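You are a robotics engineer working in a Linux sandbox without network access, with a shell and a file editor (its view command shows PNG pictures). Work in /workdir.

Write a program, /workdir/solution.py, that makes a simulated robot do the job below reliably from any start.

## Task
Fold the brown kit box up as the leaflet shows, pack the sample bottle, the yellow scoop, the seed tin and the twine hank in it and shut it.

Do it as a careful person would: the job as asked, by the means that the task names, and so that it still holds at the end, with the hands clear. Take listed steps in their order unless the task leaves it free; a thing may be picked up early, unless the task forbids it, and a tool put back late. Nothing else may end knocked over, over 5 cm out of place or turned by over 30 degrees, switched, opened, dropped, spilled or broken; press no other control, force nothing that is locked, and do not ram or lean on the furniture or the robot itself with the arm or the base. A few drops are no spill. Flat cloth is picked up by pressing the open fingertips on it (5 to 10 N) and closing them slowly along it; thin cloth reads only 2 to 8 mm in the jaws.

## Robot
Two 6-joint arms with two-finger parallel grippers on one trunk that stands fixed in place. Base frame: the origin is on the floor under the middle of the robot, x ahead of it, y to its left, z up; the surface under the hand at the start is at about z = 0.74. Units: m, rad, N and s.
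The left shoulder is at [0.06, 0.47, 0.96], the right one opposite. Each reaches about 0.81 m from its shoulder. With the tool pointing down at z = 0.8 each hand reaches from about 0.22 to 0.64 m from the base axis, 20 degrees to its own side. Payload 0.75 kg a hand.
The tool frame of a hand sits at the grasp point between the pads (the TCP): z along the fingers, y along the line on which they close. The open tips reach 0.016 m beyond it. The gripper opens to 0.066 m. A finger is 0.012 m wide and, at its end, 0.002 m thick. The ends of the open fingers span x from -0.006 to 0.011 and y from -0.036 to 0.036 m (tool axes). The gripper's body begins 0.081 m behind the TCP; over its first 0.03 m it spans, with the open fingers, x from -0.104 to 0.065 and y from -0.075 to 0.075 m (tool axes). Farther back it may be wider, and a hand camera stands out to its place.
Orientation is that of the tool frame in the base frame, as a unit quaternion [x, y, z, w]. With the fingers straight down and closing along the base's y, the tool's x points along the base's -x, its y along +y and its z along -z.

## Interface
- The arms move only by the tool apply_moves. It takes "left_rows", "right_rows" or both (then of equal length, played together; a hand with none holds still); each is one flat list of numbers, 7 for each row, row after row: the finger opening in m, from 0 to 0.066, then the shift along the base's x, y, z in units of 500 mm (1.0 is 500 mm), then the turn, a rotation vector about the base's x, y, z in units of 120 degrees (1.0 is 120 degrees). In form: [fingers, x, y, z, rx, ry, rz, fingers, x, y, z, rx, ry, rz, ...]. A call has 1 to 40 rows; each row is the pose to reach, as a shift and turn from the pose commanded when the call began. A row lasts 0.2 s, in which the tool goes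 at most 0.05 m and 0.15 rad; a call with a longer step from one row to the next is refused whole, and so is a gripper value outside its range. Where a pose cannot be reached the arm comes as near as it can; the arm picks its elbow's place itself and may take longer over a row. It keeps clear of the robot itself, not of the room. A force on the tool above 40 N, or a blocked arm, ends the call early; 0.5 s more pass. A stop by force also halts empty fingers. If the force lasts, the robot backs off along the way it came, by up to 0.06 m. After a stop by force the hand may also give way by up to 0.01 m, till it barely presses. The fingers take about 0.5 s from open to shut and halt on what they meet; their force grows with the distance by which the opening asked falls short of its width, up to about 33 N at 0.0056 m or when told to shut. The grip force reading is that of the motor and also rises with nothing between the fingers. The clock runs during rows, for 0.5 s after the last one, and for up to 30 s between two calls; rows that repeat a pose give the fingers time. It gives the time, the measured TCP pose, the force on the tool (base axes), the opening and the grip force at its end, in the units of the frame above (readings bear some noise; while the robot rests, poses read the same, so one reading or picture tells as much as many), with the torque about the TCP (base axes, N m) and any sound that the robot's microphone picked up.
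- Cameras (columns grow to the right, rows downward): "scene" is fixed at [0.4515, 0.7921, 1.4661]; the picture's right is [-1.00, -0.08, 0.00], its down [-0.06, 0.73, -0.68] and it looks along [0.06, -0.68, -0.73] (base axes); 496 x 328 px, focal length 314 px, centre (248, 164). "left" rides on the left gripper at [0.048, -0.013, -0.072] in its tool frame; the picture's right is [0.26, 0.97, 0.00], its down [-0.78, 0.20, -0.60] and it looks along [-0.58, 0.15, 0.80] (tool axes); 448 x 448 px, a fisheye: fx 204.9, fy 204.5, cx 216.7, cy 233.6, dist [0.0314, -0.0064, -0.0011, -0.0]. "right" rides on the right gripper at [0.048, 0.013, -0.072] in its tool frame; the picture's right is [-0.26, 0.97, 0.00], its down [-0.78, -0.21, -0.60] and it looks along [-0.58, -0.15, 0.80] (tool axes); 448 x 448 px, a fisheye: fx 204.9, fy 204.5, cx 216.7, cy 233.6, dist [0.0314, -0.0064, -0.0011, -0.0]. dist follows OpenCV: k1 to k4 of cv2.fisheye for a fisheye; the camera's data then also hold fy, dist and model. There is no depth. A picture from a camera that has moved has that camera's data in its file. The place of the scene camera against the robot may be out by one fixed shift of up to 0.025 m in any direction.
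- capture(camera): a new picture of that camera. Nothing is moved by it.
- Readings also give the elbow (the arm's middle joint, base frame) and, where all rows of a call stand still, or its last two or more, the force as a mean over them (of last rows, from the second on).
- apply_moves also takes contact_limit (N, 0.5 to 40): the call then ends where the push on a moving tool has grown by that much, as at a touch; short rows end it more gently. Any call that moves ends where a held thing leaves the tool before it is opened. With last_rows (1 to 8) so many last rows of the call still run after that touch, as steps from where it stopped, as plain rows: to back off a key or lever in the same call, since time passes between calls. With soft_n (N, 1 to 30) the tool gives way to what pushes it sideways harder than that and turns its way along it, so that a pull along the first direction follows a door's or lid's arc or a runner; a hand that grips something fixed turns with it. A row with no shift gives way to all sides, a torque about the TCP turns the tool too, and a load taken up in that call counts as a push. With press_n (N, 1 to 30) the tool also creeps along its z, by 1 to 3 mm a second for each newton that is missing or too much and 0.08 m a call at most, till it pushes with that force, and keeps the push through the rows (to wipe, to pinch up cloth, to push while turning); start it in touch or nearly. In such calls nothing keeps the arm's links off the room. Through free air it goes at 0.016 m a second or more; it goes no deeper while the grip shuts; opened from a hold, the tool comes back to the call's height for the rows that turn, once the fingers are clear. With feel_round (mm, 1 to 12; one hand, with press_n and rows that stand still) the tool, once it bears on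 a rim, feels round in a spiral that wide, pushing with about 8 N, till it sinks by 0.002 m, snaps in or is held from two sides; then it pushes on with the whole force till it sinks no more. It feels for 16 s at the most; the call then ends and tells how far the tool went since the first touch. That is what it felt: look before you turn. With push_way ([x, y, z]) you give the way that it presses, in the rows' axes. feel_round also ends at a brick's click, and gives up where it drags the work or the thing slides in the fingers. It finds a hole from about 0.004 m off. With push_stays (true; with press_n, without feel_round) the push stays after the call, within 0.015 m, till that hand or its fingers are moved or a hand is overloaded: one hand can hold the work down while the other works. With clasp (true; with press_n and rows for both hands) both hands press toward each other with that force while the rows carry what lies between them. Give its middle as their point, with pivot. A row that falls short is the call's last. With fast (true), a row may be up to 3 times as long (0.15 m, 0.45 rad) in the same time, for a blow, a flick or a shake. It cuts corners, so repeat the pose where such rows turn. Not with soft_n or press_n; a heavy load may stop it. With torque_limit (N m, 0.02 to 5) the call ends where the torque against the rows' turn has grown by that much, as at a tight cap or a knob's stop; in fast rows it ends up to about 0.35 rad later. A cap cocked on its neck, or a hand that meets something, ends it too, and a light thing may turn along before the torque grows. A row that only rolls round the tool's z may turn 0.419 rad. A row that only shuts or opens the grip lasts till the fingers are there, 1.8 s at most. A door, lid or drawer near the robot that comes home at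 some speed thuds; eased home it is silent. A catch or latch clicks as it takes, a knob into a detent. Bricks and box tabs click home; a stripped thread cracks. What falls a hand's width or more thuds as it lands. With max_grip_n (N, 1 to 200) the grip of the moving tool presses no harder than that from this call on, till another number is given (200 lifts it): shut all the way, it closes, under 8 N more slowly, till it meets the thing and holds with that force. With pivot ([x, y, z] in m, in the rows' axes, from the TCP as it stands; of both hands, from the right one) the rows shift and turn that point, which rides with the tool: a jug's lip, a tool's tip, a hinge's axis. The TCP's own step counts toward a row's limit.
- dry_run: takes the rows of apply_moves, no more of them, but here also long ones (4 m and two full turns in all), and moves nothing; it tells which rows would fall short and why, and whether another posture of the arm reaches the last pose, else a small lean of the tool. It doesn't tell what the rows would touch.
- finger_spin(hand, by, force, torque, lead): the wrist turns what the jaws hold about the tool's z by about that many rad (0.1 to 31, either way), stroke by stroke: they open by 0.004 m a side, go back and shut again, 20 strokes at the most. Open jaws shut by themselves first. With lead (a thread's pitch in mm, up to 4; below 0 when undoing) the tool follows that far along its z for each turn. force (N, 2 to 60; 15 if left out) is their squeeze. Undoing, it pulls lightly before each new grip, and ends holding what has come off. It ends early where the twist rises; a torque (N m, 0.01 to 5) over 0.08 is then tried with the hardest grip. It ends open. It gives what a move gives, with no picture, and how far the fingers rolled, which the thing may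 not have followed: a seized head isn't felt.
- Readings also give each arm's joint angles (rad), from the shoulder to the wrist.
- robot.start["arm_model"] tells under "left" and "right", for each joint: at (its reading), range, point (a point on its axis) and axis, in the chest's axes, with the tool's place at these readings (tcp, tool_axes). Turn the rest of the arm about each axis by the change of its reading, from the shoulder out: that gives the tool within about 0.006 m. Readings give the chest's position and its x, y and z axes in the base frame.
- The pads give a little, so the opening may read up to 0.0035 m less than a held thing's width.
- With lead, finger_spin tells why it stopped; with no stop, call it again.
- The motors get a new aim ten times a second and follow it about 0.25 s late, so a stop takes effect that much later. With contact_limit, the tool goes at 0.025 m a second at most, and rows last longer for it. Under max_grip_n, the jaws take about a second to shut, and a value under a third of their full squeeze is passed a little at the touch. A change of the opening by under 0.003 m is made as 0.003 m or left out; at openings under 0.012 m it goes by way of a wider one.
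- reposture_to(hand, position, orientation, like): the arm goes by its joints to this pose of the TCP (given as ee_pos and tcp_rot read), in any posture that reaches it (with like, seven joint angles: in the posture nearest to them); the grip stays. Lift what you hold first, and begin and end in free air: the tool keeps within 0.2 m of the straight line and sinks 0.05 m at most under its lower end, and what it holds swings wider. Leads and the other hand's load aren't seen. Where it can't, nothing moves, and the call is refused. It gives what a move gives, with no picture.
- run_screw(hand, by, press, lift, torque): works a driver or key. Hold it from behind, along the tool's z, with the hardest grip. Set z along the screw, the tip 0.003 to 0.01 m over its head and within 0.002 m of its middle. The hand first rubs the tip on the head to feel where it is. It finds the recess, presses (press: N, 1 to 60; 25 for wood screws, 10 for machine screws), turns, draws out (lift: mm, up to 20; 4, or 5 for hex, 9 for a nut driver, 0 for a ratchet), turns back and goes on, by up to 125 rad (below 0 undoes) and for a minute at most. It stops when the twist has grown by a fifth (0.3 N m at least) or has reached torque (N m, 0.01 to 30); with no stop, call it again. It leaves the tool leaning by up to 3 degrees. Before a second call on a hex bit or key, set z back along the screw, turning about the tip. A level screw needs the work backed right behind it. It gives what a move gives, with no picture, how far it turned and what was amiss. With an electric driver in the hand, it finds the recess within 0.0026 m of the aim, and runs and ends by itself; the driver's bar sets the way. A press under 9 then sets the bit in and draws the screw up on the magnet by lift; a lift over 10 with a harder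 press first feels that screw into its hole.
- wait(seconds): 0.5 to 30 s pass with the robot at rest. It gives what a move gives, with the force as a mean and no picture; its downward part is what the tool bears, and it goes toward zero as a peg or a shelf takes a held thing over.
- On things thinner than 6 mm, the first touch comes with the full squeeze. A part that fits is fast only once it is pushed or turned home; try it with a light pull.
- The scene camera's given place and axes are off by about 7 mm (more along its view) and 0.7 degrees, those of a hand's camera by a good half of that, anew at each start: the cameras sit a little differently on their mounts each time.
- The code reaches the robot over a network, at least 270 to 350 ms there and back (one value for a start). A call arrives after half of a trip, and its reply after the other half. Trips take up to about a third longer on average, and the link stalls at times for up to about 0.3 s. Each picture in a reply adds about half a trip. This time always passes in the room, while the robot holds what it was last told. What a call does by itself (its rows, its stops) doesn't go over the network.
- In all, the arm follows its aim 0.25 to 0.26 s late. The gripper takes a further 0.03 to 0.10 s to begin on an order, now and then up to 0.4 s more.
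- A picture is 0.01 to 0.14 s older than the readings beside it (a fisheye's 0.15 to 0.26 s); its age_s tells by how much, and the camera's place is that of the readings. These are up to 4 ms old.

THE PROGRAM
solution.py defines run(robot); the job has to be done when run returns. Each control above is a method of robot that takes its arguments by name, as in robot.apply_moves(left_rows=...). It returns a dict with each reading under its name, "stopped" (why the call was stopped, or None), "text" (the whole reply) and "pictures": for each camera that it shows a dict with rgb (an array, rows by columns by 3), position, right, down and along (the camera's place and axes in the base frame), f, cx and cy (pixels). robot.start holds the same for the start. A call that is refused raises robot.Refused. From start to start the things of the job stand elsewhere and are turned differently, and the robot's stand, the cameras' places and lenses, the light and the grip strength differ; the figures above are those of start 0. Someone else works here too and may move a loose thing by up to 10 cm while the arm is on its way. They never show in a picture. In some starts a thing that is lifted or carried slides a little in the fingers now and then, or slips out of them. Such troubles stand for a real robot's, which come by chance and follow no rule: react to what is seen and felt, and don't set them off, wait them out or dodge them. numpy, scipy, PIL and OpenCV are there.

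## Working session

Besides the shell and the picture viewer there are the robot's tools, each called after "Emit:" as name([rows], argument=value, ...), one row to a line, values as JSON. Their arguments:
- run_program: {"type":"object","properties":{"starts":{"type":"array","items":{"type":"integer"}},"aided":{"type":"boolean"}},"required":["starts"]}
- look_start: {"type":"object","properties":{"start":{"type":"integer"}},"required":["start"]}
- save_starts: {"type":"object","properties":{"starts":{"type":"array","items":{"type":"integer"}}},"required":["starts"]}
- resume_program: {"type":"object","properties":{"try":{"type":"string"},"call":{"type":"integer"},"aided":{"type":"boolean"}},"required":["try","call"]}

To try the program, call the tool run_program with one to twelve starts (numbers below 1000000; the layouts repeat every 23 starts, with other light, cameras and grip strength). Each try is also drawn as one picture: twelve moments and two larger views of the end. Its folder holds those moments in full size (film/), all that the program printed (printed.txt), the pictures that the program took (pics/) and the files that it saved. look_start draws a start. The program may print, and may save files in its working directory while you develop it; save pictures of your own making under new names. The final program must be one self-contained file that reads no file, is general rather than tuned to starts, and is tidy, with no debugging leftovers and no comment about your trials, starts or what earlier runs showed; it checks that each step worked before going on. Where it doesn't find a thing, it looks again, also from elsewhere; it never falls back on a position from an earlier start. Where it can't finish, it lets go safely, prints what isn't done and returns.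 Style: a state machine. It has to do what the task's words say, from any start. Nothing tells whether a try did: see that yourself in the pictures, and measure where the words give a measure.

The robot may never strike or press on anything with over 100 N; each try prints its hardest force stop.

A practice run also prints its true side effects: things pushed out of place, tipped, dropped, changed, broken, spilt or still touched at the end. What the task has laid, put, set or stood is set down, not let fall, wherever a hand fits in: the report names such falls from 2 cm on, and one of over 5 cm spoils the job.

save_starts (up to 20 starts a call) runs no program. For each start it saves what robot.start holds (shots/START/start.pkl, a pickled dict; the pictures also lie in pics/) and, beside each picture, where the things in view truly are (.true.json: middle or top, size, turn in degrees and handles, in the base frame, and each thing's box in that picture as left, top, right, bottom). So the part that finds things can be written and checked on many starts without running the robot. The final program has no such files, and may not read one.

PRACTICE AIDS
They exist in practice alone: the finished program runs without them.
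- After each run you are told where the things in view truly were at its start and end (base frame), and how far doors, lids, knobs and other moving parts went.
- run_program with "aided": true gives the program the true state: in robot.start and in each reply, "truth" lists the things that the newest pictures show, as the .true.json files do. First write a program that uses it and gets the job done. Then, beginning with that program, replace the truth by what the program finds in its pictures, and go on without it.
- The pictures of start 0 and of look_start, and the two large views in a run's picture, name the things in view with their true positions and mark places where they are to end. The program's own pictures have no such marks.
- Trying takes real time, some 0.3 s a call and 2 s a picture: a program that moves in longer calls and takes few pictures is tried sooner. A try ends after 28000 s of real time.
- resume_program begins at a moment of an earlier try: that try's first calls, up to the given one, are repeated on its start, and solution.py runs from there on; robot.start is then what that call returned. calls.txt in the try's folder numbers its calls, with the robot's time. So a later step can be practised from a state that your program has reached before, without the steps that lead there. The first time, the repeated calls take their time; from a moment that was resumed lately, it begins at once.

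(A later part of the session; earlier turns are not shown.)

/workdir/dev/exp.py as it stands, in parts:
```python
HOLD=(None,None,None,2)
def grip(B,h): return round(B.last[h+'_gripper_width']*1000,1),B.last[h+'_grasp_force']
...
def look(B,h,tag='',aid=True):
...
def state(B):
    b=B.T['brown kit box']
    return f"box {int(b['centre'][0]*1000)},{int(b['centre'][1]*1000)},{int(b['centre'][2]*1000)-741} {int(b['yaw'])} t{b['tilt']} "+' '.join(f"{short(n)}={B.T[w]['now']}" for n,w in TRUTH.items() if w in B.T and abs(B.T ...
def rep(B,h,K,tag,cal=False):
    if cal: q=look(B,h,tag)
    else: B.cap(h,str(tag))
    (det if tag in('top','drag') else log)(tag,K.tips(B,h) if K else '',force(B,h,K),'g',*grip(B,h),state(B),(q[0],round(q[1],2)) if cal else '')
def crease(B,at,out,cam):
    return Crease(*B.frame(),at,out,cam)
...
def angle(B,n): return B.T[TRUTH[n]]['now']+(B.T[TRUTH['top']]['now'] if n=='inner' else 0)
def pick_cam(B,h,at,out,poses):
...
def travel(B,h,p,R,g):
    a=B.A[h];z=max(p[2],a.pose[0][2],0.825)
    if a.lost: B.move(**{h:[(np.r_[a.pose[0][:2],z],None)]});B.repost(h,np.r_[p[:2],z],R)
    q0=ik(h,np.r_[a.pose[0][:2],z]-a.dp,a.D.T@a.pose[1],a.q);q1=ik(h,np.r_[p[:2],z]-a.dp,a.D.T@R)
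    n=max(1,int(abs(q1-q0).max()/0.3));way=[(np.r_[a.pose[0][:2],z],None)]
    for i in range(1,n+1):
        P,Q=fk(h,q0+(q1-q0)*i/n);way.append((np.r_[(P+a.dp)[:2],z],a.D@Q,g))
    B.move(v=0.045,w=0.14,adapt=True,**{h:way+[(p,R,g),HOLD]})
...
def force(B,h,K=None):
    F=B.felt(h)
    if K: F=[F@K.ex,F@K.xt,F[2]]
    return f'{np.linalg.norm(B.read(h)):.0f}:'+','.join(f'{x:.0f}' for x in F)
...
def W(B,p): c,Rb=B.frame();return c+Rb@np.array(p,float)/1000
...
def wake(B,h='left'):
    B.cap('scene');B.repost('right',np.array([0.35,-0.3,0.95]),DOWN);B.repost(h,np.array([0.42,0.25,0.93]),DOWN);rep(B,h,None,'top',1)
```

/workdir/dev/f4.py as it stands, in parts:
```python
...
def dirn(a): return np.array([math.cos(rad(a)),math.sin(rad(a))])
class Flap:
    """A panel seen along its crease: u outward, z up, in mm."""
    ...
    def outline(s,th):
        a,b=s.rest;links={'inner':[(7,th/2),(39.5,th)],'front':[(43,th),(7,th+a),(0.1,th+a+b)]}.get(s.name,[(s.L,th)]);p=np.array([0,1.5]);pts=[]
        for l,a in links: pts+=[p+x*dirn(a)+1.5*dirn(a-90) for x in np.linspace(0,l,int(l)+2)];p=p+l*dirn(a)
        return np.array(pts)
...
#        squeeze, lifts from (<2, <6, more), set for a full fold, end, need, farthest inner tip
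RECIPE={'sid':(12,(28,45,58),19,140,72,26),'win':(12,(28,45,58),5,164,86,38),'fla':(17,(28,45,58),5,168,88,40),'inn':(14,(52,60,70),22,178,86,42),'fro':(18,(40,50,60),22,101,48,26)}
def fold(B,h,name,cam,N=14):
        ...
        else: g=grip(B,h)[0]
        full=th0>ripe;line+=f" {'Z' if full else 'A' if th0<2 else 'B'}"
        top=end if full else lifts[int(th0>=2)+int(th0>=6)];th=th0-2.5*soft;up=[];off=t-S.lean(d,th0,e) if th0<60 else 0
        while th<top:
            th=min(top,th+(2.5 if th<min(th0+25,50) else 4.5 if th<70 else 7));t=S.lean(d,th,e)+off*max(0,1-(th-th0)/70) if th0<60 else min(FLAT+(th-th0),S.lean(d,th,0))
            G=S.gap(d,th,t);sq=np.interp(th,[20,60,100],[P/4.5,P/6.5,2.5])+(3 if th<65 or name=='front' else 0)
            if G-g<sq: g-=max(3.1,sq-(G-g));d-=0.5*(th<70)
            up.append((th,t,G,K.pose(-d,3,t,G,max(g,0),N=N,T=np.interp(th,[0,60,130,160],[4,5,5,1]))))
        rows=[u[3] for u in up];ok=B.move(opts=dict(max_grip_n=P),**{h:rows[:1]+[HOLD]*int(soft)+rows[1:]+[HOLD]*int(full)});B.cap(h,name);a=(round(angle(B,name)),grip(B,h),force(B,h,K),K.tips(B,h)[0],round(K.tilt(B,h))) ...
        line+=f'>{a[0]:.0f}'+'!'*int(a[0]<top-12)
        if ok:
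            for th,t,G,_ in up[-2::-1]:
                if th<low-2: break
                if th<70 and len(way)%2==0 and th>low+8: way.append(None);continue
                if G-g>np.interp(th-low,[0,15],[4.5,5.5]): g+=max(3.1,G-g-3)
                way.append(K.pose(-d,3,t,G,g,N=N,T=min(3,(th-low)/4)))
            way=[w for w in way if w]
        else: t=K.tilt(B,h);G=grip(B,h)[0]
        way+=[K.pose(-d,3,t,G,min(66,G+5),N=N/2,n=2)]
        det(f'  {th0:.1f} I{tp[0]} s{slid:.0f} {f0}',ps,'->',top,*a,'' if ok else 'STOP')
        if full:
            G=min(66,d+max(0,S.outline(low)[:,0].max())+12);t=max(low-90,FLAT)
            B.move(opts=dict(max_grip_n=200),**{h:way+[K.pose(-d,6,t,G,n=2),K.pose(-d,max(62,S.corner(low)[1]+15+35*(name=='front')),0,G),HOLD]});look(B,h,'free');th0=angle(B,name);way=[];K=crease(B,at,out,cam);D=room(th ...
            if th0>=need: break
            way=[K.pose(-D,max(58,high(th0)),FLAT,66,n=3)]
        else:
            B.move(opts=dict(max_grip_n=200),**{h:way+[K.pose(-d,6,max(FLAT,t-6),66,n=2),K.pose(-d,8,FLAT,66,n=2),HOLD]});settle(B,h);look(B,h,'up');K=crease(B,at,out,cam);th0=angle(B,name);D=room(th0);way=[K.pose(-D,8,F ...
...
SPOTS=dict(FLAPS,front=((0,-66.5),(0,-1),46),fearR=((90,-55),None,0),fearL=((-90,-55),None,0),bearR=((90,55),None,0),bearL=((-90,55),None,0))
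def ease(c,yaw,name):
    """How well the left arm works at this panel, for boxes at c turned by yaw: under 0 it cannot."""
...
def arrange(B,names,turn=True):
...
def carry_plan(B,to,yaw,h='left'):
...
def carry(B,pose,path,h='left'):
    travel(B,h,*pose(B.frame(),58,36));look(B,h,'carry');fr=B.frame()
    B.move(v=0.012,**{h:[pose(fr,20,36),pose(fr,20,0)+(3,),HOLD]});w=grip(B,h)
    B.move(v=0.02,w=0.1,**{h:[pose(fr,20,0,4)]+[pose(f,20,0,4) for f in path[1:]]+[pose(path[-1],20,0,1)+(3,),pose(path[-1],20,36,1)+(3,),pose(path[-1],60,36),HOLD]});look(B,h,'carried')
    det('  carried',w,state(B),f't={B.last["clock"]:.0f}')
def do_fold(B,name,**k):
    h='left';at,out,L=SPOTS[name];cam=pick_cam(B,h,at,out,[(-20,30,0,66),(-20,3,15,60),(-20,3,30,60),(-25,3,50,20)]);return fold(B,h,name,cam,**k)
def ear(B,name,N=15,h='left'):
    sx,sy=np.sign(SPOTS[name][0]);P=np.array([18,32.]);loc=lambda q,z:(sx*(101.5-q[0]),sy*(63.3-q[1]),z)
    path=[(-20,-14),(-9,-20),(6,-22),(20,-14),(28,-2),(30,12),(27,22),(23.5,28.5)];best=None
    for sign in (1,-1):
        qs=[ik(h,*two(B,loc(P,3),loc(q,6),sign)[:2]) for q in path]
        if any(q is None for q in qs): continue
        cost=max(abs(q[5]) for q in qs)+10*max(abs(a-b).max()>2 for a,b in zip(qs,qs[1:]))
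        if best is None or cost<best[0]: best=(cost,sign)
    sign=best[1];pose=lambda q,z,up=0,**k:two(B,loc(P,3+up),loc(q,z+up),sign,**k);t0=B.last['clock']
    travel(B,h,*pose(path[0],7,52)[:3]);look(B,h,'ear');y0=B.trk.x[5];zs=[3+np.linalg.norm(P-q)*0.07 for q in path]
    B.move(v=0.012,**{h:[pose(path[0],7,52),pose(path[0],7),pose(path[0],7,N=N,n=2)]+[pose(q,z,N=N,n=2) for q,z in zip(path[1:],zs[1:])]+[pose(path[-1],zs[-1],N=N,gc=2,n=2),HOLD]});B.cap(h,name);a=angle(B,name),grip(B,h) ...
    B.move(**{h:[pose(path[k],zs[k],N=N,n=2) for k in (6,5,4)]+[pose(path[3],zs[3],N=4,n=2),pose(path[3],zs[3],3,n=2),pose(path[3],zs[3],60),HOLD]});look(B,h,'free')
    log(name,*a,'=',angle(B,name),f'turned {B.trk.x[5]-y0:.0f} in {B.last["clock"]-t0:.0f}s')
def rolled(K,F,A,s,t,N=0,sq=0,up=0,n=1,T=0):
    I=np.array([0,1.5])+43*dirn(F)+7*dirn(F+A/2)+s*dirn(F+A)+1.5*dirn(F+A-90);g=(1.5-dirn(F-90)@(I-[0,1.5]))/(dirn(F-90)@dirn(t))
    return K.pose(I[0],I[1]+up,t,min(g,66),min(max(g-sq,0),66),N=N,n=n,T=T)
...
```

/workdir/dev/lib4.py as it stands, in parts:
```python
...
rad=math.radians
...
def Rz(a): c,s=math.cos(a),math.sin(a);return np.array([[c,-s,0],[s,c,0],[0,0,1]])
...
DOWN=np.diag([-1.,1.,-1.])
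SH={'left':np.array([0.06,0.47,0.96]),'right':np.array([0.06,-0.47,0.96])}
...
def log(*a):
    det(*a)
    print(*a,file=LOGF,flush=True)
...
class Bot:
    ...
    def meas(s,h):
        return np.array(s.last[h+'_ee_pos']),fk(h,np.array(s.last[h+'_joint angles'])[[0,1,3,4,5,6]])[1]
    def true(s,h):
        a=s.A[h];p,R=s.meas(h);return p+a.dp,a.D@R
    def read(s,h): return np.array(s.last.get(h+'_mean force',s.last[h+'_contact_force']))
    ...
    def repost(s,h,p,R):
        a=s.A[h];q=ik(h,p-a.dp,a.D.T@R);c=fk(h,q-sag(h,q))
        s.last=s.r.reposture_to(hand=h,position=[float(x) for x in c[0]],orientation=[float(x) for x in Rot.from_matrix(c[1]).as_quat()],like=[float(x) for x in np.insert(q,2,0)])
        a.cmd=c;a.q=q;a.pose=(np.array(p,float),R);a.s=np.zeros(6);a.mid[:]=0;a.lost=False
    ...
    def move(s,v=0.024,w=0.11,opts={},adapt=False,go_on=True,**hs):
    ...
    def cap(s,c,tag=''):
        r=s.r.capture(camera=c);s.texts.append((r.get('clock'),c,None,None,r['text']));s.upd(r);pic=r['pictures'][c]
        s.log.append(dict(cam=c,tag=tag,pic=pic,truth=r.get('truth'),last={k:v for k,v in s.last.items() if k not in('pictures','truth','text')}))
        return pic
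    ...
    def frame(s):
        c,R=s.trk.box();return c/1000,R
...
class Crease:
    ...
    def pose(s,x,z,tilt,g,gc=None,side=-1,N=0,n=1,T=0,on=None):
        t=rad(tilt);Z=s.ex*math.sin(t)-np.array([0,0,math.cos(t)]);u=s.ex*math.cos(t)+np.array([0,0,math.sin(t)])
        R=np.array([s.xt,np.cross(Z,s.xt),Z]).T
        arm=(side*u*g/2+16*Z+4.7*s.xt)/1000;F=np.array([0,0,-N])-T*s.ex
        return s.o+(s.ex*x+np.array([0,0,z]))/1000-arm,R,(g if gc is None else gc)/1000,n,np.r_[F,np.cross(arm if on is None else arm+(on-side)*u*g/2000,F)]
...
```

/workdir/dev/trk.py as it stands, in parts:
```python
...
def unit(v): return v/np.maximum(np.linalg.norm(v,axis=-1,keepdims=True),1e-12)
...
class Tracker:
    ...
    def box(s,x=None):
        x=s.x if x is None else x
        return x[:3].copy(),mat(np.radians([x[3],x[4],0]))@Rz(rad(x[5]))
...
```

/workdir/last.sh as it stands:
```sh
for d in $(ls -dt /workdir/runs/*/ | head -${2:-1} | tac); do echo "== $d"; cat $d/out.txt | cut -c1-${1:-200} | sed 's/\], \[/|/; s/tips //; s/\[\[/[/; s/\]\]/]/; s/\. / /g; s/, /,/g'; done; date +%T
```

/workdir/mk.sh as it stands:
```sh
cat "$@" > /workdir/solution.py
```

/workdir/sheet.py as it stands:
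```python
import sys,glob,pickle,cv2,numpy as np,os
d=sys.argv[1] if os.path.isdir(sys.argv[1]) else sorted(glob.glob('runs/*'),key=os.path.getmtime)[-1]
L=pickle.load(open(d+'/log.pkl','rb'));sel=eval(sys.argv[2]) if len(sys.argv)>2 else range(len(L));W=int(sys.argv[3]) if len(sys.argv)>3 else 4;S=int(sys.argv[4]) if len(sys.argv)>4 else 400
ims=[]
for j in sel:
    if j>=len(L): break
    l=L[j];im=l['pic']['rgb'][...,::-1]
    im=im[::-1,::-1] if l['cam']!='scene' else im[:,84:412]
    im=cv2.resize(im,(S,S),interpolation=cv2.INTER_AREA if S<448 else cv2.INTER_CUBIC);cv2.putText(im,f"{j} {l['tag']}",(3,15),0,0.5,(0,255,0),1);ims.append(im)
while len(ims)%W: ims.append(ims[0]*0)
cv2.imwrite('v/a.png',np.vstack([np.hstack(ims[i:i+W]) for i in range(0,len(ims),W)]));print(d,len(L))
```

```bash
cd /workdir
python3 -c "
import pickle
for s in (0,1,6,17):
    L=pickle.load(open(f'runs/037_start{s}/log.pkl','rb'));on=0;o=[]
    for j,l in enumerate(L):
        T={t['name'].replace('brown kit box ',''):t for t in l['truth'] or []}
        if l['tag']=='inner': on=1
        if on and l['tag'] in('inner','up','free','front') and 'wall top' in T: o.append(f\"{j}{l['tag'][0]}:{T['front wall']['now']:.0f}/{T['wall top']['now']:.0f}/{T['inner wall']['now']:.0f}\")
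    print(s,' '.join(o))
"; for s in 1 6 17; do grep -A12 '^inner psi.*[0-9]$' runs/037_start$s/det.txt | grep -v '^ *!' | cut -c1-130 | head -16; done
```

```text
0 34i:-0/0/0 35u:-0/0/0 37i:-0/1/-1 38u:-0/2/-1 40i:-0/2/-0 41u:-0/2/-0 43i:-0/22/29 44u:-0/6/9 46i:-0/24/40 47u:-0/9/17 49i:-0/13/64 50f:-1/6/25 52i:-0/8/69 53f:-1/6/37 55i:4/10/43 56f:4/6/35 58i:2/12/52 59f:4/9/38 61i:4/12/48 62f:4/8/37
1 35i:-0/0/-0 36u:-0/0/-0 38i:-0/0/-0 39u:-0/0/-0 41i:-0/0/0 42u:-0/0/0 44i:-0/2/3 45u:-0/2/3 47i:-0/14/46 48u:-0/5/20 50i:-0/12/149 51f:-0/5/83 54f:37/12/94 55u:12/6/87 57f:59/7/83 58u:16/5/87 60f:27/6/86 61u:27/6/86 63f:107/6/73 64f:57/6/72 76f:57/3/47
6 41i:-0/3/-1 42u:-0/3/-1 44i:-0/32/16 45u:-0/11/2 47i:-0/12/2 48u:-0/12/2 50i:-0/43/17 51u:-0/19/5 53i:-0/36/45 54f:-0/19/20 56i:-0/129/32 57f:0/70/23 60f:26/93/19 61u:6/70/23 63f:54/75/18 64u:18/70/18 66f:51/68/18 67u:25/70/18 69f:59/64/17 70f:29/64/17 72f:66/61/17 73u:31/61/17 75f:105/50/17 76f:54/55/17
17 34i:-0/4/-1 35u:0/4/-1 37i:-0/38/14 38u:0/15/-1 40i:-0/21/-1 41u:-0/20/-1 43i:-0/56/11 44u:-0/27/1 46i:1/127/8 47f:-0/71/1 49i:0/158/10 50f:0/87/2 53f:39/99/1 54u:15/96/1 56f:56/84/1 57u:26/84/1 59f:76/73/0 60f:37/74/0 62f:101/66/-0 63f:52/70/-0 75f:17/92/2
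inner psi83 r0.39
  0.3 I[-18.0, -0.0] s-0 16:-1,-2,18 [8.8, 16.9] -> 52 0 (49.2, 0.0) 32:3,4,23 [-18.5, 1.3] 32 
  0.4 I[-16.6, 0.1] s0 16:1,-3,17 [6.4, 17.7] -> 52 0 (51.8, 0.0) 32:4,4,23 [-18.1, 1.2] 33 
  0.2 I[-17.4, -0.0] s-0 20:-0,-6,21 [8.3, 17.3] -> 52 0 (48.8, 0.1) 30:3,3,22 [-19.0, 1.7] 33 
  0.3 I[-17.0, 0.2] s-0 19:-1,7,19 [7.6, 16.7] -> 52 5 (52.5, 0.1) 35:3,7,25 [-18.3, 1.4] 33 
  4.9 I[-17.7, 0.1] s0 18:-0,-3,19 [6.9] -> 60 60 (52.1, 9.8) 37:6,9,26 [-15.3, 1.6] 36 
  24.9 I[-20.3, 0.2] s-0 16:0,1,18 [] -> 178 160 (7.9, 6.8) 31:3,15,25 [-18.7, 0.6] 50 
inner psi83 r0.39 0 A>0! 0 A>0! 0 A>0! 0 A>5! 5 B>60 25 Z>160! = 88 in 96s
front psi91 r0.40
  0.2 I[-11.4, 1.0] s-1 19:-0,3,20 [8.3, 14.5, 8.7, 17.4] -> 40 37 (51.2, 9.4) 34:5,6,24 [-6.9, 1.6] 33 
  12.0 I[-8.9, 1.5] s-3 23:1,-4,24 [] -> 60 59 (47.9, 7.9) 35:6,6,24 [-8.8, 1.9] 40 
inner psi61 r0.43
  0.0 I[-19.5, 1.0] s0 23:-8,10,21 [6.3, 13.1] -> 52 2 (50.4, 0.1) 28:7,-3,22 [-16.7, 5.5] 32 
  1.5 I[-17.0, 0.8] s-1 19:2,-3,20 [3.6, 11.1, 8.6, 5.9] -> 52 47 (49.1, 5.0) 32:8,-2,26 [-7.0, 6.5] 38 
  13.1 I[-19.0, 0.7] s-0 18:-3,5,19 [2.8, 11.4] -> 70 14 (46.8, 0.1) 31:6,-2,26 [-16.3, 6.2] 36 
  14.1 I[-19.4, 0.6] s0 21:-3,6,21 [3.9, 11.0] -> 70 60 (50.0, 3.0) 33:7,1,28 [-15.3, 6.1] 35 
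  23.7 I[-19.0, 1.3] s-0 17:-0,0,19 [0.1, 5.3] -> 178 82 (32.5, 8.8) 5:1,2,7 [-7.3, 11.9] 51 STOP
  38.8 I[-26.7, 1.6] s-0 14:-0,-1,16 [] -> 178 161 (10.7, 13.3) 26:1,4,25 [-28.7, 7.7] 49 
inner psi61 r0.43 0 A>2! 2 A>47 13 B>14! 14 B>60 24 Z>82! 39 Z>161! = 92 in 102s
front psi76 r0.38
  0.0 I[-16.1, 2.3] s-0 17:-3,6,18 [2.7, 7.9, 3.2, 8.6] -> 40 26 (46.2, 3.9) 30:5,-0,25 [-8.5, 5.6] 32 
  6.4 I[-17.9, 2.3] s-0 15:0,-2,17 [3.9, 8.7] -> 60 54 (48.5, 7.6) 33:8,-1,25 [-15.0, 7.0] 37 
  17.8 I[-21.0, 2.1] s0 17:-4,7,17 [] -> 60 51 (49.6, 6.4) 31:8,1,24 [-18.7, 5.3] 26 
inner psi65 r0.45
  0.1 I[-18.1, 0.4] s-0 21:3,-5,21 [9.5, 18.6] -> 52 2 (49.1, 0.1) 32:-5,7,28 [-26.4, 1.0] 32 
  2.2 I[-16.6, 0.3] s-0 21:3,-6,21 [5.6] -> 60 52 (48.6, 5.8) 28:-0,4,24 [-21.0, -0.2] 38 
  13.6 I[-19.3, 0.4] s0 20:-0,-2,21 [6.1] -> 70 20 (45.9, 0.1) 26:-0,2,23 [-22.5, 0.3] 35 
  19.1 I[-18.7, 1.0] s-0 18:-1,3,20 [0.5, 8.8] -> 70 68 (48.3, 0.1) 30:-0,5,26 [-23.9, 1.4] 31 
  28.0 I[-20.9, 0.6] s0 19:-1,2,21 [] -> 178 136 (11.3, 12.3) 29:-3,6,27 [-25.6, -2.7] 49 
  72.4 I[-40.9, 1.3] s-0 23:-1,3,24 [] -> 178 167 (10.3, 0.6) 17:-3,-0,20 [-45.2, 0.2] 37 
inner psi65 r0.45 0 A>2! 2 B>52 14 B>20! 19 B>68 28 Z>136! 72 Z>167 = 89 in 99s
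front psi72 r0.42
  0.0 I[-19.1, 1.4] s0 24:-1,-1,25 [7.3, 15.4, 8.9, 11.6] -> 40 39 (47.0, 4.5) 29:-4,4,25 [-22.3, 1.5] 29 
  14.6 I[-22.6, 5.3] s-7 15:-1,-1,17 [] -> 60 56 (48.3, 0.1) 21:0,8,17 [-32.1, -0.2] 26 
  25.7 I[-26.8, 2.0] s-1 14:0,-3,15 [] -> 101 76 (32.7, 4.3) 14:3,1,13 [-29.4, 0.2] 38 
```

```bash
cd /workdir && grep -B3 -A2 '! row 2 ' runs/037_start{1,6,17}/det.txt | cut -c6-150; python3 -c "
import pickle
for s in (17,):
    L=pickle.load(open(f'runs/037_start{s}/log.pkl','rb'));print([(j,l['tag']) for j,l in enumerate(L)][48:])
"; python3 sheet.py runs/037_start17 "[50,51,52,53,62,63,64,65,66,67,68,69]" 4 330; grep -n "" runs/037_start17/calls.txt | sed -n '150,160p'
```

```text
037_start1/det.txt-sideL psi123 r0.40
037_start1/det.txt-  0.0 I[-17.5, 2.4] s-0 19:2,1,20 [5.3, 14.4] -> 28 30 (57.8, 11.3) 35:8,5,24 [-17.2, 2.2] 18 
037_start1/det.txt-  12.3 I[-19.5, 2.5] s-0 22:-1,-4,23 [] -> 58 61 (52.8, 10.0) 37:7,7,26 [-20.1, 2.1] 30 
037_start1/det.txt:  ! row 2 (left hand): the force on the tool passed its limit a 15
037_start1/det.txt-  ! row 29 (left hand): the force on the tool passed its limit  29
037_start1/det.txt-  28.1 I[-22.2, 2.8] s-0 29:3,4,31 [] -> 140 143 (13.5, 9.6) 10:-7,-5,4 [-22.9, 1.7] 51 STOP

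037_start1/det.txt-inner psi83 r0.39 0 A>0! 0 A>0! 0 A>0! 0 A>5! 5 B>60 25 Z>160! = 88 in 96s
037_start1/det.txt-front psi91 r0.40
037_start1/det.txt-  0.2 I[-11.4, 1.0] s-1 19:-0,3,20 [8.3, 14.5, 8.7, 17.4] -> 40 37 (51.2, 9.4) 34:5,6,24 [-6.9, 1.6] 33 
037_start1/det.txt:  ! row 2 (left hand): the force on the tool passed its limit a 15
037_start1/det.txt-  12.0 I[-8.9, 1.5] s-3 23:1,-4,24 [] -> 60 59 (47.9, 7.9) 35:6,6,24 [-8.8, 1.9] 40 
037_start1/det.txt-  ! row 16 (left hand): the force on the tool passed its limit  18

037_start6/det.txt-  carried (2.1, 22.1) box 449,325,1 46 t0 siR=76.0 t=112
037_start6/det.txt-sideL psi100 r0.39
037_start6/det.txt-  0.1 I[-18.5, 3.4] s0 23:2,4,25 [2.4, 8.9, 6.2, 13.5] -> 28 28 (54.2, 8.5) 34:6,1,26 [-14.0, 4.7] 19 
037_start6/det.txt:  ! row 2 (left hand): the force on the tool passed its limit a 14
037_start6/det.txt-  8.4 I[-19.0, 2.8] s-1 17:-0,-2,19 [3.7, 8.9] -> 58 57 (52.7, 9.6) 32:7,-5,25 [-16.8, 6.8] 33 
037_start6/det.txt-  19.8 I[-22.0, 3.2] s-0 22:3,12,21 [] -> 140 142 (12.2, 5.7) 29:7,3,27 [-20.9, 8.3] 50 

037_start6/det.txt-  0.0 I[-16.1, 2.3] s-0 17:-3,6,18 [2.7, 7.9, 3.2, 8.6] -> 40 26 (46.2, 3.9) 30:5,-0,25 [-8.5, 5.6] 32 
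037_start6/det.txt-  6.4 I[-17.9, 2.3] s-0 15:0,-2,17 [3.9, 8.7] -> 60 54 (48.5, 7.6) 33:8,-1,25 [-15.0, 7.0] 37 
037_start6/det.txt-  17.8 I[-21.0, 2.1] s0 17:-4,7,17 [] -> 60 51 (49.6, 6.4) 31:8,1,24 [-18.7, 5.3] 26 
037_start6/det.txt:  ! row 2 (left hand): the force on the tool passed its limit a 15
037_start6/det.txt-  ! row 21 (left hand): the force on the tool passed its limit  25
037_start6/det.txt-  24.9 I[-17.4, 2.0] s-3 22:-0,4,23 [] -> 101 59 (36.1, 4.1) 3:-2,1,4 [-11.3, 6.9] 33 STOP
[(48, 'down'), (49, 'inner'), (50, 'free'), (51, 'hover'), (52, 'down'), (53, 'front'), (54, 'up'), (55, 'down'), (56, 'front'), (57, 'up'), (58, 'down'), (59, 'front'), (60, 'free'), (61, 'down'), (62, 'front'), (63, 'free'), (64, 'roll'), (65, 'a'), (66, 'a'), (67, 'b'), (68, 'b'), (69, 'c'), (70, 'c'), (71, 'd'), (72, 'd'), (73, 'e'), (74, 'e'), (75, 'free'), (76, '')]
runs/037_start17 77
150:150 347.1 s capture
151:151 351.7 s apply_moves
152:152 352.1 s capture
153:153 353.6 s apply_moves
154:154 355.1 s reposture_to
155:155 357.2 s apply_moves
156:156 357.5 s capture
157:157 361.0 s apply_moves
158:158 361.4 s capture
159:159 361.9 s capture
160:160 363.8 s apply_moves
```

View /workdir/v/a.png

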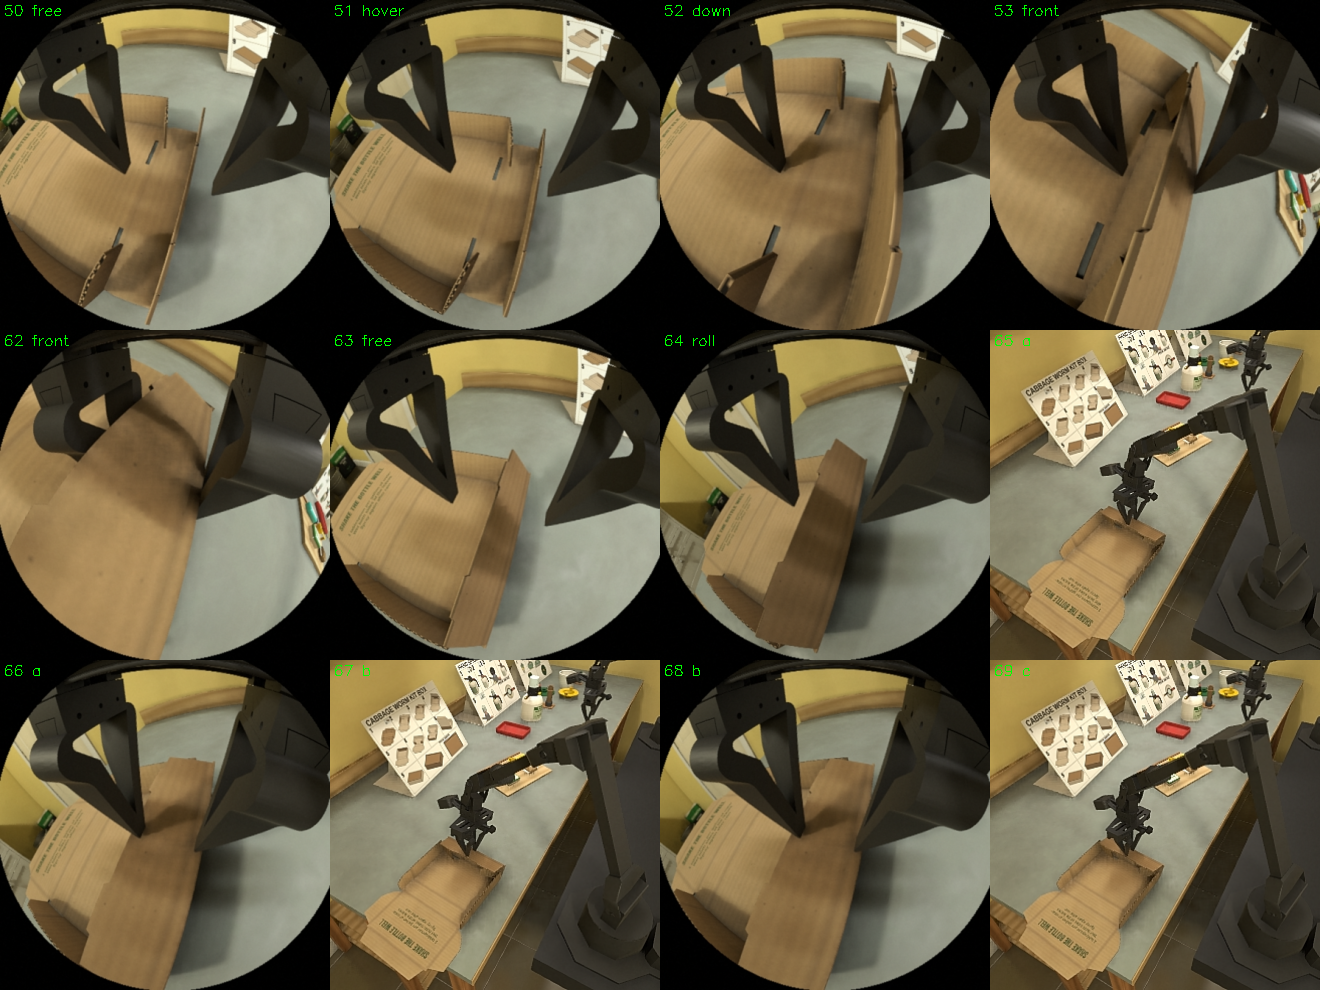

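```bash
cd /workdir
python3 - <<'E'
s=open('/workdir/dev/f4.py').read()
s=s[:s.index('def rolled(')]
s=s.replace("P=np.array([18,32.])","P=np.array([12,33.])").replace("path=[(-20,-14),(-9,-20),(6,-22),(20,-14),(28,-2),(30,12),(27,22),(23.5,28.5)]","path=[(-36,-8),(-24,-19),(-9,-24),(6,-23),(20,-14),(28,-2),(29,12),(25,23),(17.6,30.7)]").replace("for k in (6,5,4)]+[pose(path[3],zs[3],N=4,n=2),pose(path[3],zs[3],3,n=2),pose(path[3],zs[3],60)","for k in (7,6,5)]+[pose(path[4],zs[4],N=4,n=2),pose(path[4],zs[4],3,n=2),pose(path[4],zs[4],60)")
s=s.replace("way.append(K.pose(-d,3,t,G,g,N=N,T=min(3,(th-low)/4)))","way.append(K.pose(-d,3,t,G,g,N=N*0.65,T=min(2,(th-low)/4)))").replace("N=N/2,n=2)]","N=N/3,n=2)]").replace("(52,60,70)","(37,50,65)")
open('/workdir/dev/f4.py','w').write(s)
E
cat > dev/g1.py <<'E'
def slanted(p,tilt,N=0,up=0,g=0.03,n=1,turn=0):
    """The right hand leaning toward its shoulder, its tips on p."""
    u=Rz(rad(turn))@unit((p-SH['right'])*[1,1,0]);t=rad(tilt);Z=u*math.sin(t)-UP*math.cos(t);X=-u*math.cos(t)-UP*math.sin(t);R=np.array([X,np.cross(Z,X),Z]).T
    arm=R@[0.0098,0,0.016];F=np.array([0,0,-N]);return p+UP*up-arm,R,g,n,np.r_[F,np.cross(arm,F)]
def pin(B,at,N=20,tilt=38):
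    h='right';p=W(B,at);B.repost(h,*slanted(p,tilt,up=0.07)[:2]);B.move(right=[slanted(p,tilt,up=0.04),HOLD]);q=look(B,h,'pin');p=W(B,at)
    B.move(v=0.012,right=[slanted(p,tilt,up=0.04),slanted(p,tilt),slanted(p,tilt,N,n=4),(None,None,None,3)]);log('pin',q,((B.true(h)[0]-B.A[h].pose[0])*1000).round(),force(B,h),f'r{np.linalg.norm((p-SH[h])[:2]):.2f}');return p
def unpin(B,p,tilt=38):
    B.move(right=[slanted(p,tilt,n=4),slanted(p,tilt,up=0.09),HOLD])
def rolled(K,F,A,s,t,N=0,sq=0,up=0,n=1,T=0):
    a=min(A,92);I=np.array([0,1.5])+43*dirn(F)+7*dirn(F+a)+s*dirn(F+A)+1.5*dirn(F+A-90);g=(1.5-dirn(F-90)@(I-[0,1.5]))/(dirn(F-90)@dirn(t))
    return K.pose(I[0],I[1]+up,t,min(g,66),min(max(g-sq,0),66),N=N,n=n,T=T)
def push(K,u,z,t,g,H=0,n=1):
    p,R,g,n,w=K.pose(u,z,t,g,side=1,n=n);F=-K.ex*H;return p,R,g,n,np.r_[F,np.cross(K.o+K.ex*u/1000+UP*z/1000-p,F)]
def roll_over(B,h='left'):
    at,out,_=SPOTS['front'];cam=pick_cam(B,h,at,out,[(-10,75,0,60),(-25,45,-20,40),(-8,14,0,10)]);K=crease(B,at,out,cam);F=angle(B,'front')
    x=43*math.cos(rad(F))+9;travel(B,h,*push(K,x,85,0,66)[:3]);look(B,h,'roll');K=crease(B,at,out,cam);B.said={};log('roll',state(B))
    for tag,way in (('0',[push(K,x,24,0,66),push(K,x-8,24,0,66,1),push(K,12,28,0,66,5),push(K,1,31,0,66,9)]),('a',[push(K,1,33,-22,66,9),push(K,1,33,-22,45,9,3)]),
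        ('b',[rolled(K,91,100,33,-19,5,0,n=2,T=7),rolled(K,91,125,32,-10,12,1,n=4,T=5)]),('c',[rolled(K,91,150,31,-5,10,3,n=4,T=3)]),('d',[rolled(K,91,178,30,0,8,5,n=5,T=2)]),('e',[rolled(K,90,180,30,0,12,10,n=3)])):
        ok=B.move(v=0.008,**{h:way+[HOLD]});rep(B,h,K,tag)
        if not ok: break
    B.move(**{h:[rolled(K,90,180,30,0,0,-14,n=4),rolled(K,90,180,30,0,0,-20,up=70),HOLD]});rep(B,h,None,'free',1);B.cap('scene')
def place(B,to,yaw):
    for i in range(3):
        y0=B.trk.x[5];d=(yaw-y0+180)%360-180
        if abs(d)<6 and abs(complex(*B.frame()[0][:2])-to)<0.015: return
        for c,a in [(to,y0+d),(to,y0+d-360*np.sign(d))]+[(complex(x,y),y0+e/2) for e in (d,d-360*np.sign(d)) for x in (0.44,0.40,0.48) for y in (0.36,0.32,0.40)]:
            plan=carry_plan(B,c,a)
            if plan: break
        carry(B,*plan)
def job(B):
    h='left';B.cap('scene');B.repost('right',np.array([0.35,-0.3,0.95]),DOWN);B.repost(h,*B.meas(h));look(B,h,'top')
    place(B,0.42+0.375j,162);log(state(B));p=pin(B,(0,222,3));roll_over(B);unpin(B,p)
E
bash mk.sh dev/lib4.py dev/trk.py dev/exp.py dev/f4.py dev/g1.py
```

```text
(no output)
```

Emit:
resume_program(try="037_start17", call=152, aided=true)

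```text
start 17: the program ran to its end; ended at 422 s after 32 calls; force stops 2, the hardest at 46 N; side effects: kit front is still touched; kit inner is still touched; picture: runs/038_start17/film.png
truly, at the start (base frame, m): brown kit box middle [0.467, 0.322, 0.741], turned 29.0 degrees; sample bottle middle [0.611, -0.046, 0.759], turned -109.0 degrees; brown kit box inside top [0.466, 0.323, 0.743], turned 29.0 degrees; yellow scoop middle [0.576, -0.147, 0.759], turned -109.0 degrees; seed tin middle [0.534, -0.011, 0.759], turned -109.0 degrees; twine hank middle [0.498, -0.115, 0.759], turned -109.0 degrees; brown kit box left front ear middle [0.403, 0.183, 0.741], turned to -0.0 degrees (shut 90.0, open 0.0); brown kit box left side middle [0.359, 0.262, 0.741], turned to 0.0 degrees (shut 90.0, open 0.0); brown kit box front wall middle [0.51, 0.245, 0.741], turned to -0.0 degrees (shut 90.0, open 0.0); brown kit box wall top middle [0.522, 0.223, 0.741], turned to -0.0 degrees (shut 90.0, open 0.0); brown kit box inner wall middle [0.534, 0.202, 0.741], turned to -0.0 degrees (shut 90.0, open 0.0); brown kit box left back ear middle [0.317, 0.338, 0.741], turned to 0.0 degrees (shut 90.0, open 0.0); brown kit box back wall middle [0.424, 0.399, 0.741], turned to -0.0 degrees (shut 90.0, open 0.0); brown kit box left lid wing middle [0.283, 0.418, 0.741], turned to 0.0 degrees (shut 90.0, open 0.0); brown kit box right front ear middle [0.618, 0.303, 0.741], turned to -0.0 degrees (shut 90.0, open 0.0); brown kit box right side middle [0.574, 0.382, 0.741], turned to 0.0 degrees (shut 90.0, open 0.0)
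truly, at the end (base frame, m): brown kit box middle [0.429, 0.38, 0.789], turned 161.0 degrees; brown kit box inside top [0.428, 0.378, 0.79], turned 161.0 degrees; yellow scoop middle [0.576, -0.147, 0.759], turned -109.0 degrees; seed tin middle [0.534, -0.011, 0.759], turned -109.0 degrees; brown kit box inner wall middle [0.444, 0.425, 0.846], turned to 6.3 degrees (shut 90.0, open 0.0); brown kit box wall top middle [0.452, 0.448, 0.847], turned to 102.4 degrees (shut 90.0, open 0.0); brown kit box front wall middle [0.451, 0.446, 0.826], turned to 60.1 degrees (shut 90.0, open 0.0); brown kit box left front ear middle [0.517, 0.409, 0.826], turned to 88.1 degrees (shut 90.0, open 0.0); brown kit box right front ear middle [0.377, 0.458, 0.825], turned to 88.1 degrees (shut 90.0, open 0.0); brown kit box left side middle [0.523, 0.341, 0.81], turned to 90.1 degrees (shut 90.0, open 0.0); brown kit box right side middle [0.331, 0.408, 0.809], turned to 90.1 degrees (shut 90.0, open 0.0); brown kit box back wall middle [0.401, 0.299, 0.768], turned to 2.7 degrees (shut 90.0, open 0.0); brown kit box lid middle [0.374, 0.221, 0.755], turned to 3.2 degrees (shut 90.0, open 0.0); brown kit box left back ear middle [0.495, 0.261, 0.788], turned to -1.1 degrees (shut 90.0, open 0.0); brown kit box right back ear middle [0.303, 0.328, 0.787], turned to -0.5 degrees (shut 90.0, open 0.0); brown kit box lid flap middle [0.348, 0.148, 0.744], turned to 2.2 degrees (shut 90.0, open 0.0)
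truly, parts that move: brown kit box left front ear turns from 90 (shut) to 0 (open) degrees: -0 at the start, -8.1 to 146.3 on the way, 88.1 at the end; brown kit box left side turns from 90 (shut) to 0 (open) degrees: 0 at the start, 0 to 138.8 on the way, 90.1 at the end; brown kit box front wall turns from 90 (shut) to 0 (open) degrees: -0 at the start, -0.1 to 100.9 on the way, 60.1 at the end; brown kit box wall top turns from 90 (shut) to 0 (open) degrees: -0 at the start, -0 to 157.5 on the way, 102.4 at the end; brown kit box inner wall turns from 90 (shut) to 0 (open) degrees: -0 at the start, -1.3 to 14 on the way, 6.3 at the end; brown kit box left back ear turns from 90 (shut) to 0 (open) degrees: 0 at the start, -8.1 to 0 on the way, -1.1 at the end; brown kit box back wall turns from 90 (shut) to 0 (open) degrees: -0 at the start, -0.3 to 2.7 on the way, 2.7 at the end; brown kit box left lid wing turns from 90 (shut) to 0 (open) degrees: 0 at the start, 0 to 0.1 on the way, 0.1 at the end
```

```bash
cd /workdir && bash last.sh 200; python3 sheet.py - "range(3,12)" 4 330
```

```text
== /workdir/runs/038_start17/
box 423,372,1 161 t0 
pin (116,0.8467153284671532) [ 0 -2 -3.] 27:2,4,29 r0.70
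roll box 423,372,1 161 t0 fro=51.5 top=70.1 siR=74.8 feR=79.7 siL=75.3 feL=81.2 beL=-1.1
0 [-69.5,31.7|-3.6,31.3] 14:11,-4,3 g 65.9 0.9 box 423,372,1 161 t0 fro=94.6 top=64.0 siR=77.1 feR=117.1 siL=77.6 feL=117.0 
a [-50.3,52.5|0.5,31.8] 12:10,5,3 g 54.8 26.6 box 423,372,2 161 t2 fro=95.8 top=72.5 bac=1.6 siR=73.0 feR=139.4 siL=73.3 feL=139.2 
b [-39.4,36.0|7.4,28.1] 28:5,10,29 g 47.5 30.3 box 423,372,0 161 t0 fro=79.5 top=95.7 inn=5.3 siR=89.8 feR=137.1 siL=89.8 feL=133.6 
  ! row 4 (left hand): the force on the tool passed its limit a 6
c [-38.1,31.6|7.8,26.0] 5:1,0,6 g 46.2 27.0 box 423,372,0 161 t0 fro=77.7 top=97.1 inn=6.7 siR=91.2 feR=128.1 siL=91.2 feL=126.5 
free  12:-2,-4,-2 g 44.8 28.5 box 427,376,45 161 t14 fro=60.0 top=101.6 inn=7.4 lid=2.7 fla=8.7 siR=90.1 feR=87.8 siL=90.1 feL=87.8 (60,0.72)
06:10:59
runs/038_start17 14
```

View /workdir/v/a.png

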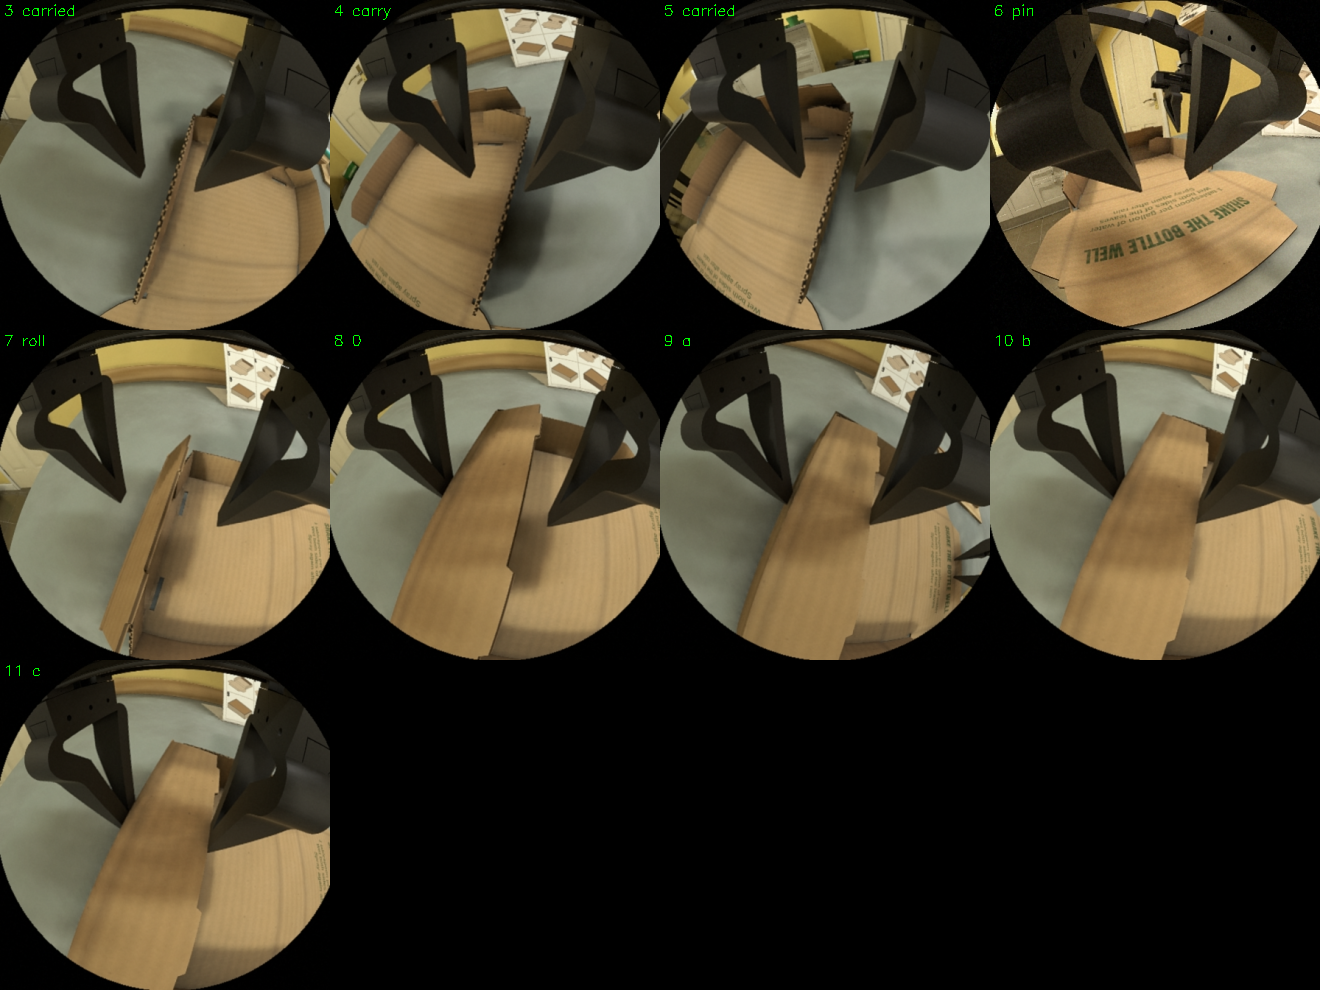

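```bash
cd /workdir
python3 - <<'E'
s=open('/workdir/dev/f4.py').read()
s=s.replace("(28,-2),(29,12),(25,23),(17.6,30.7)]","(28,-2),(29,8),(28.5,14)]").replace("+[pose(path[-1],zs[-1],N=N,gc=2,n=2),HOLD]","+[HOLD]").replace("for k in (7,6,5)]","for k in (6,5)]").replace("pose(path[4],zs[4],N=4,n=2),pose(path[4],zs[4],3,n=2),pose(path[4],zs[4],60)","pose(path[4],zs[4],N=N,n=2),pose((12,-24),7,N=4,n=2),pose((12,-24),7,3,n=2),pose((12,-24),7,60)")
s=s.replace("22,101,48,26)","22,84,33,26)")
open('/workdir/dev/f4.py','w').write(s)
s=open('/workdir/dev/g1.py').read()
s=s[:s.index('def rolled(')]+'''def rolled(K,F,A,T0,s,t,N=0,sq=0,up=0,n=1,T=0):
    I=np.array([0,1.5])+43*dirn(F)+7*dirn(F+T0)+s*dirn(F+A)+1.5*dirn(F+A-90);g=(1.5-dirn(F-90)@(I-[0,1.5]))/(dirn(F-90)@dirn(t))
    return K.pose(I[0],I[1]+up,t,min(g,66),min(max(g-sq,0),66),N=N,n=n,T=T)
def push(K,u,z,t,g,H=0,n=1):
    p,R,g,n,w=K.pose(u,z,t,g,side=1,n=n);F=-K.ex*H;return p,R,g,n,np.r_[F,np.cross(K.o+K.ex*u/1000+UP*z/1000-p,F)]
def roll_over(B,h='left'):
    at,out,_=SPOTS['front'];cam=pick_cam(B,h,at,out,[(-10,75,0,60),(-25,45,-20,40),(-8,14,0,10)]);K=crease(B,at,out,cam);F=angle(B,'front');S=Flap(B,'front');T0=min(S.rest[0],90);A=sum(S.rest)
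    x=S.outline(F)[:,0].max();travel(B,h,*push(K,x+7,88,0,66)[:3]);look(B,h,'roll');K=crease(B,at,out,cam);B.said={};log('roll',state(B))
    arc=[push(K,S.outline(f)[:,0].max(),43*math.sin(rad(f))-10,0,66,np.interp(f,[F,F+15],[1,6])) for f in np.linspace(F,86,6)];T1=lambda a:max(T0,np.interp(a,[140,180],[5,85]))
    for tag,way in (('0',[push(K,x+7,43*math.sin(rad(F))-10,0,66)]+arc),('a',[push(K,4,33,-33,66,6),rolled(K,87,A,T0,34,-30,0,0,up=2,n=3,T=6)]),
        ('b',[rolled(K,88,100,T1(100),34,-20,4,0,n=3,T=5),rolled(K,89,125,T1(125),33,-10,9,1,n=4,T=4)]),('c',[rolled(K,90,150,T1(150),33,-3,8,3,n=4,T=2)]),('d',[rolled(K,90,178,T1(178),32,3,6,6,n=5,T=1)]),('e',[rolled(K,90,180,90,32,3,10,10,n=3)])):
        ok=B.move(v=0.008,**{h:way+[HOLD]});rep(B,h,K,tag)
        if not ok: break
    p,R=B.true(h);g=grip(B,h)[0]/1000+0.016;B.move(**{h:[(p,R,min(g,0.066),4),(p+UP*0.06,R),HOLD]});rep(B,h,None,'free',1);B.cap('scene')
'''+s[s.index('def place('):s.index('def job(')]+'''def job(B):
    h='left';wake(B);c,Rb=B.frame();sides=sorted(('sideR','sideL'),key=lambda n:-max(ease(complex(x,c[1]),B.trk.x[5],n)-abs(x-c[0])*3 for x in np.arange(0.35,0.5,0.01)))
    for i,n in enumerate(sides):
        arrange(B,[n],i>0)
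        if not do_fold(B,n): return
    place(B,0.45+0.37j,155);log(state(B),B.last['clock']);p=pin(B,(0,222,3));ear(B,'fearR');ear(B,'fearL')
    if do_fold(B,'inner') and do_fold(B,'front'): roll_over(B)
    unpin(B,p)
'''
open('/workdir/dev/g1.py','w').write(s)
s=open('/workdir/dev/f4.py').read()
s=s.replace("a=(round(angle(B,name)),","a=(round(angle(B,name)),[round(angle(B,k)) for k in ('top','fearR','fearL')]*(name in('inner','front')),")
open('/workdir/dev/f4.py','w').write(s)
E
bash mk.sh dev/lib4.py dev/trk.py dev/exp.py dev/f4.py dev/g1.py; grep -n "def ear" -A14 solution.py | cut -c1-260 | tail -6
```

```text
603-    travel(B,h,*pose(path[0],7,52)[:3]);look(B,h,'ear');y0=B.trk.x[5];zs=[3+np.linalg.norm(P-q)*0.07 for q in path]
604-    B.move(v=0.012,**{h:[pose(path[0],7,52),pose(path[0],7),pose(path[0],7,N=N,n=2)]+[pose(q,z,N=N,n=2) for q,z in zip(path[1:],zs[1:])]+[HOLD]});B.cap(h,name);a=angle(B,name),grip(B,h),force(B,h)
605-    B.move(**{h:[pose(path[k],zs[k],N=N,n=2) for k in (6,5)]+[pose(path[4],zs[4],N=N,n=2),pose((12,-24),7,N=4,n=2),pose((12,-24),7,3,n=2),pose((12,-24),7,60),HOLD]});look(B,h,'free')
606-    log(name,*a,'=',angle(B,name),f'turned {B.trk.x[5]-y0:.0f} in {B.last["clock"]-t0:.0f}s')
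607-def slanted(p,tilt,N=0,up=0,g=0.03,n=1,turn=0):
608-    """The right hand leaning toward its shoulder, its tips on p."""
```

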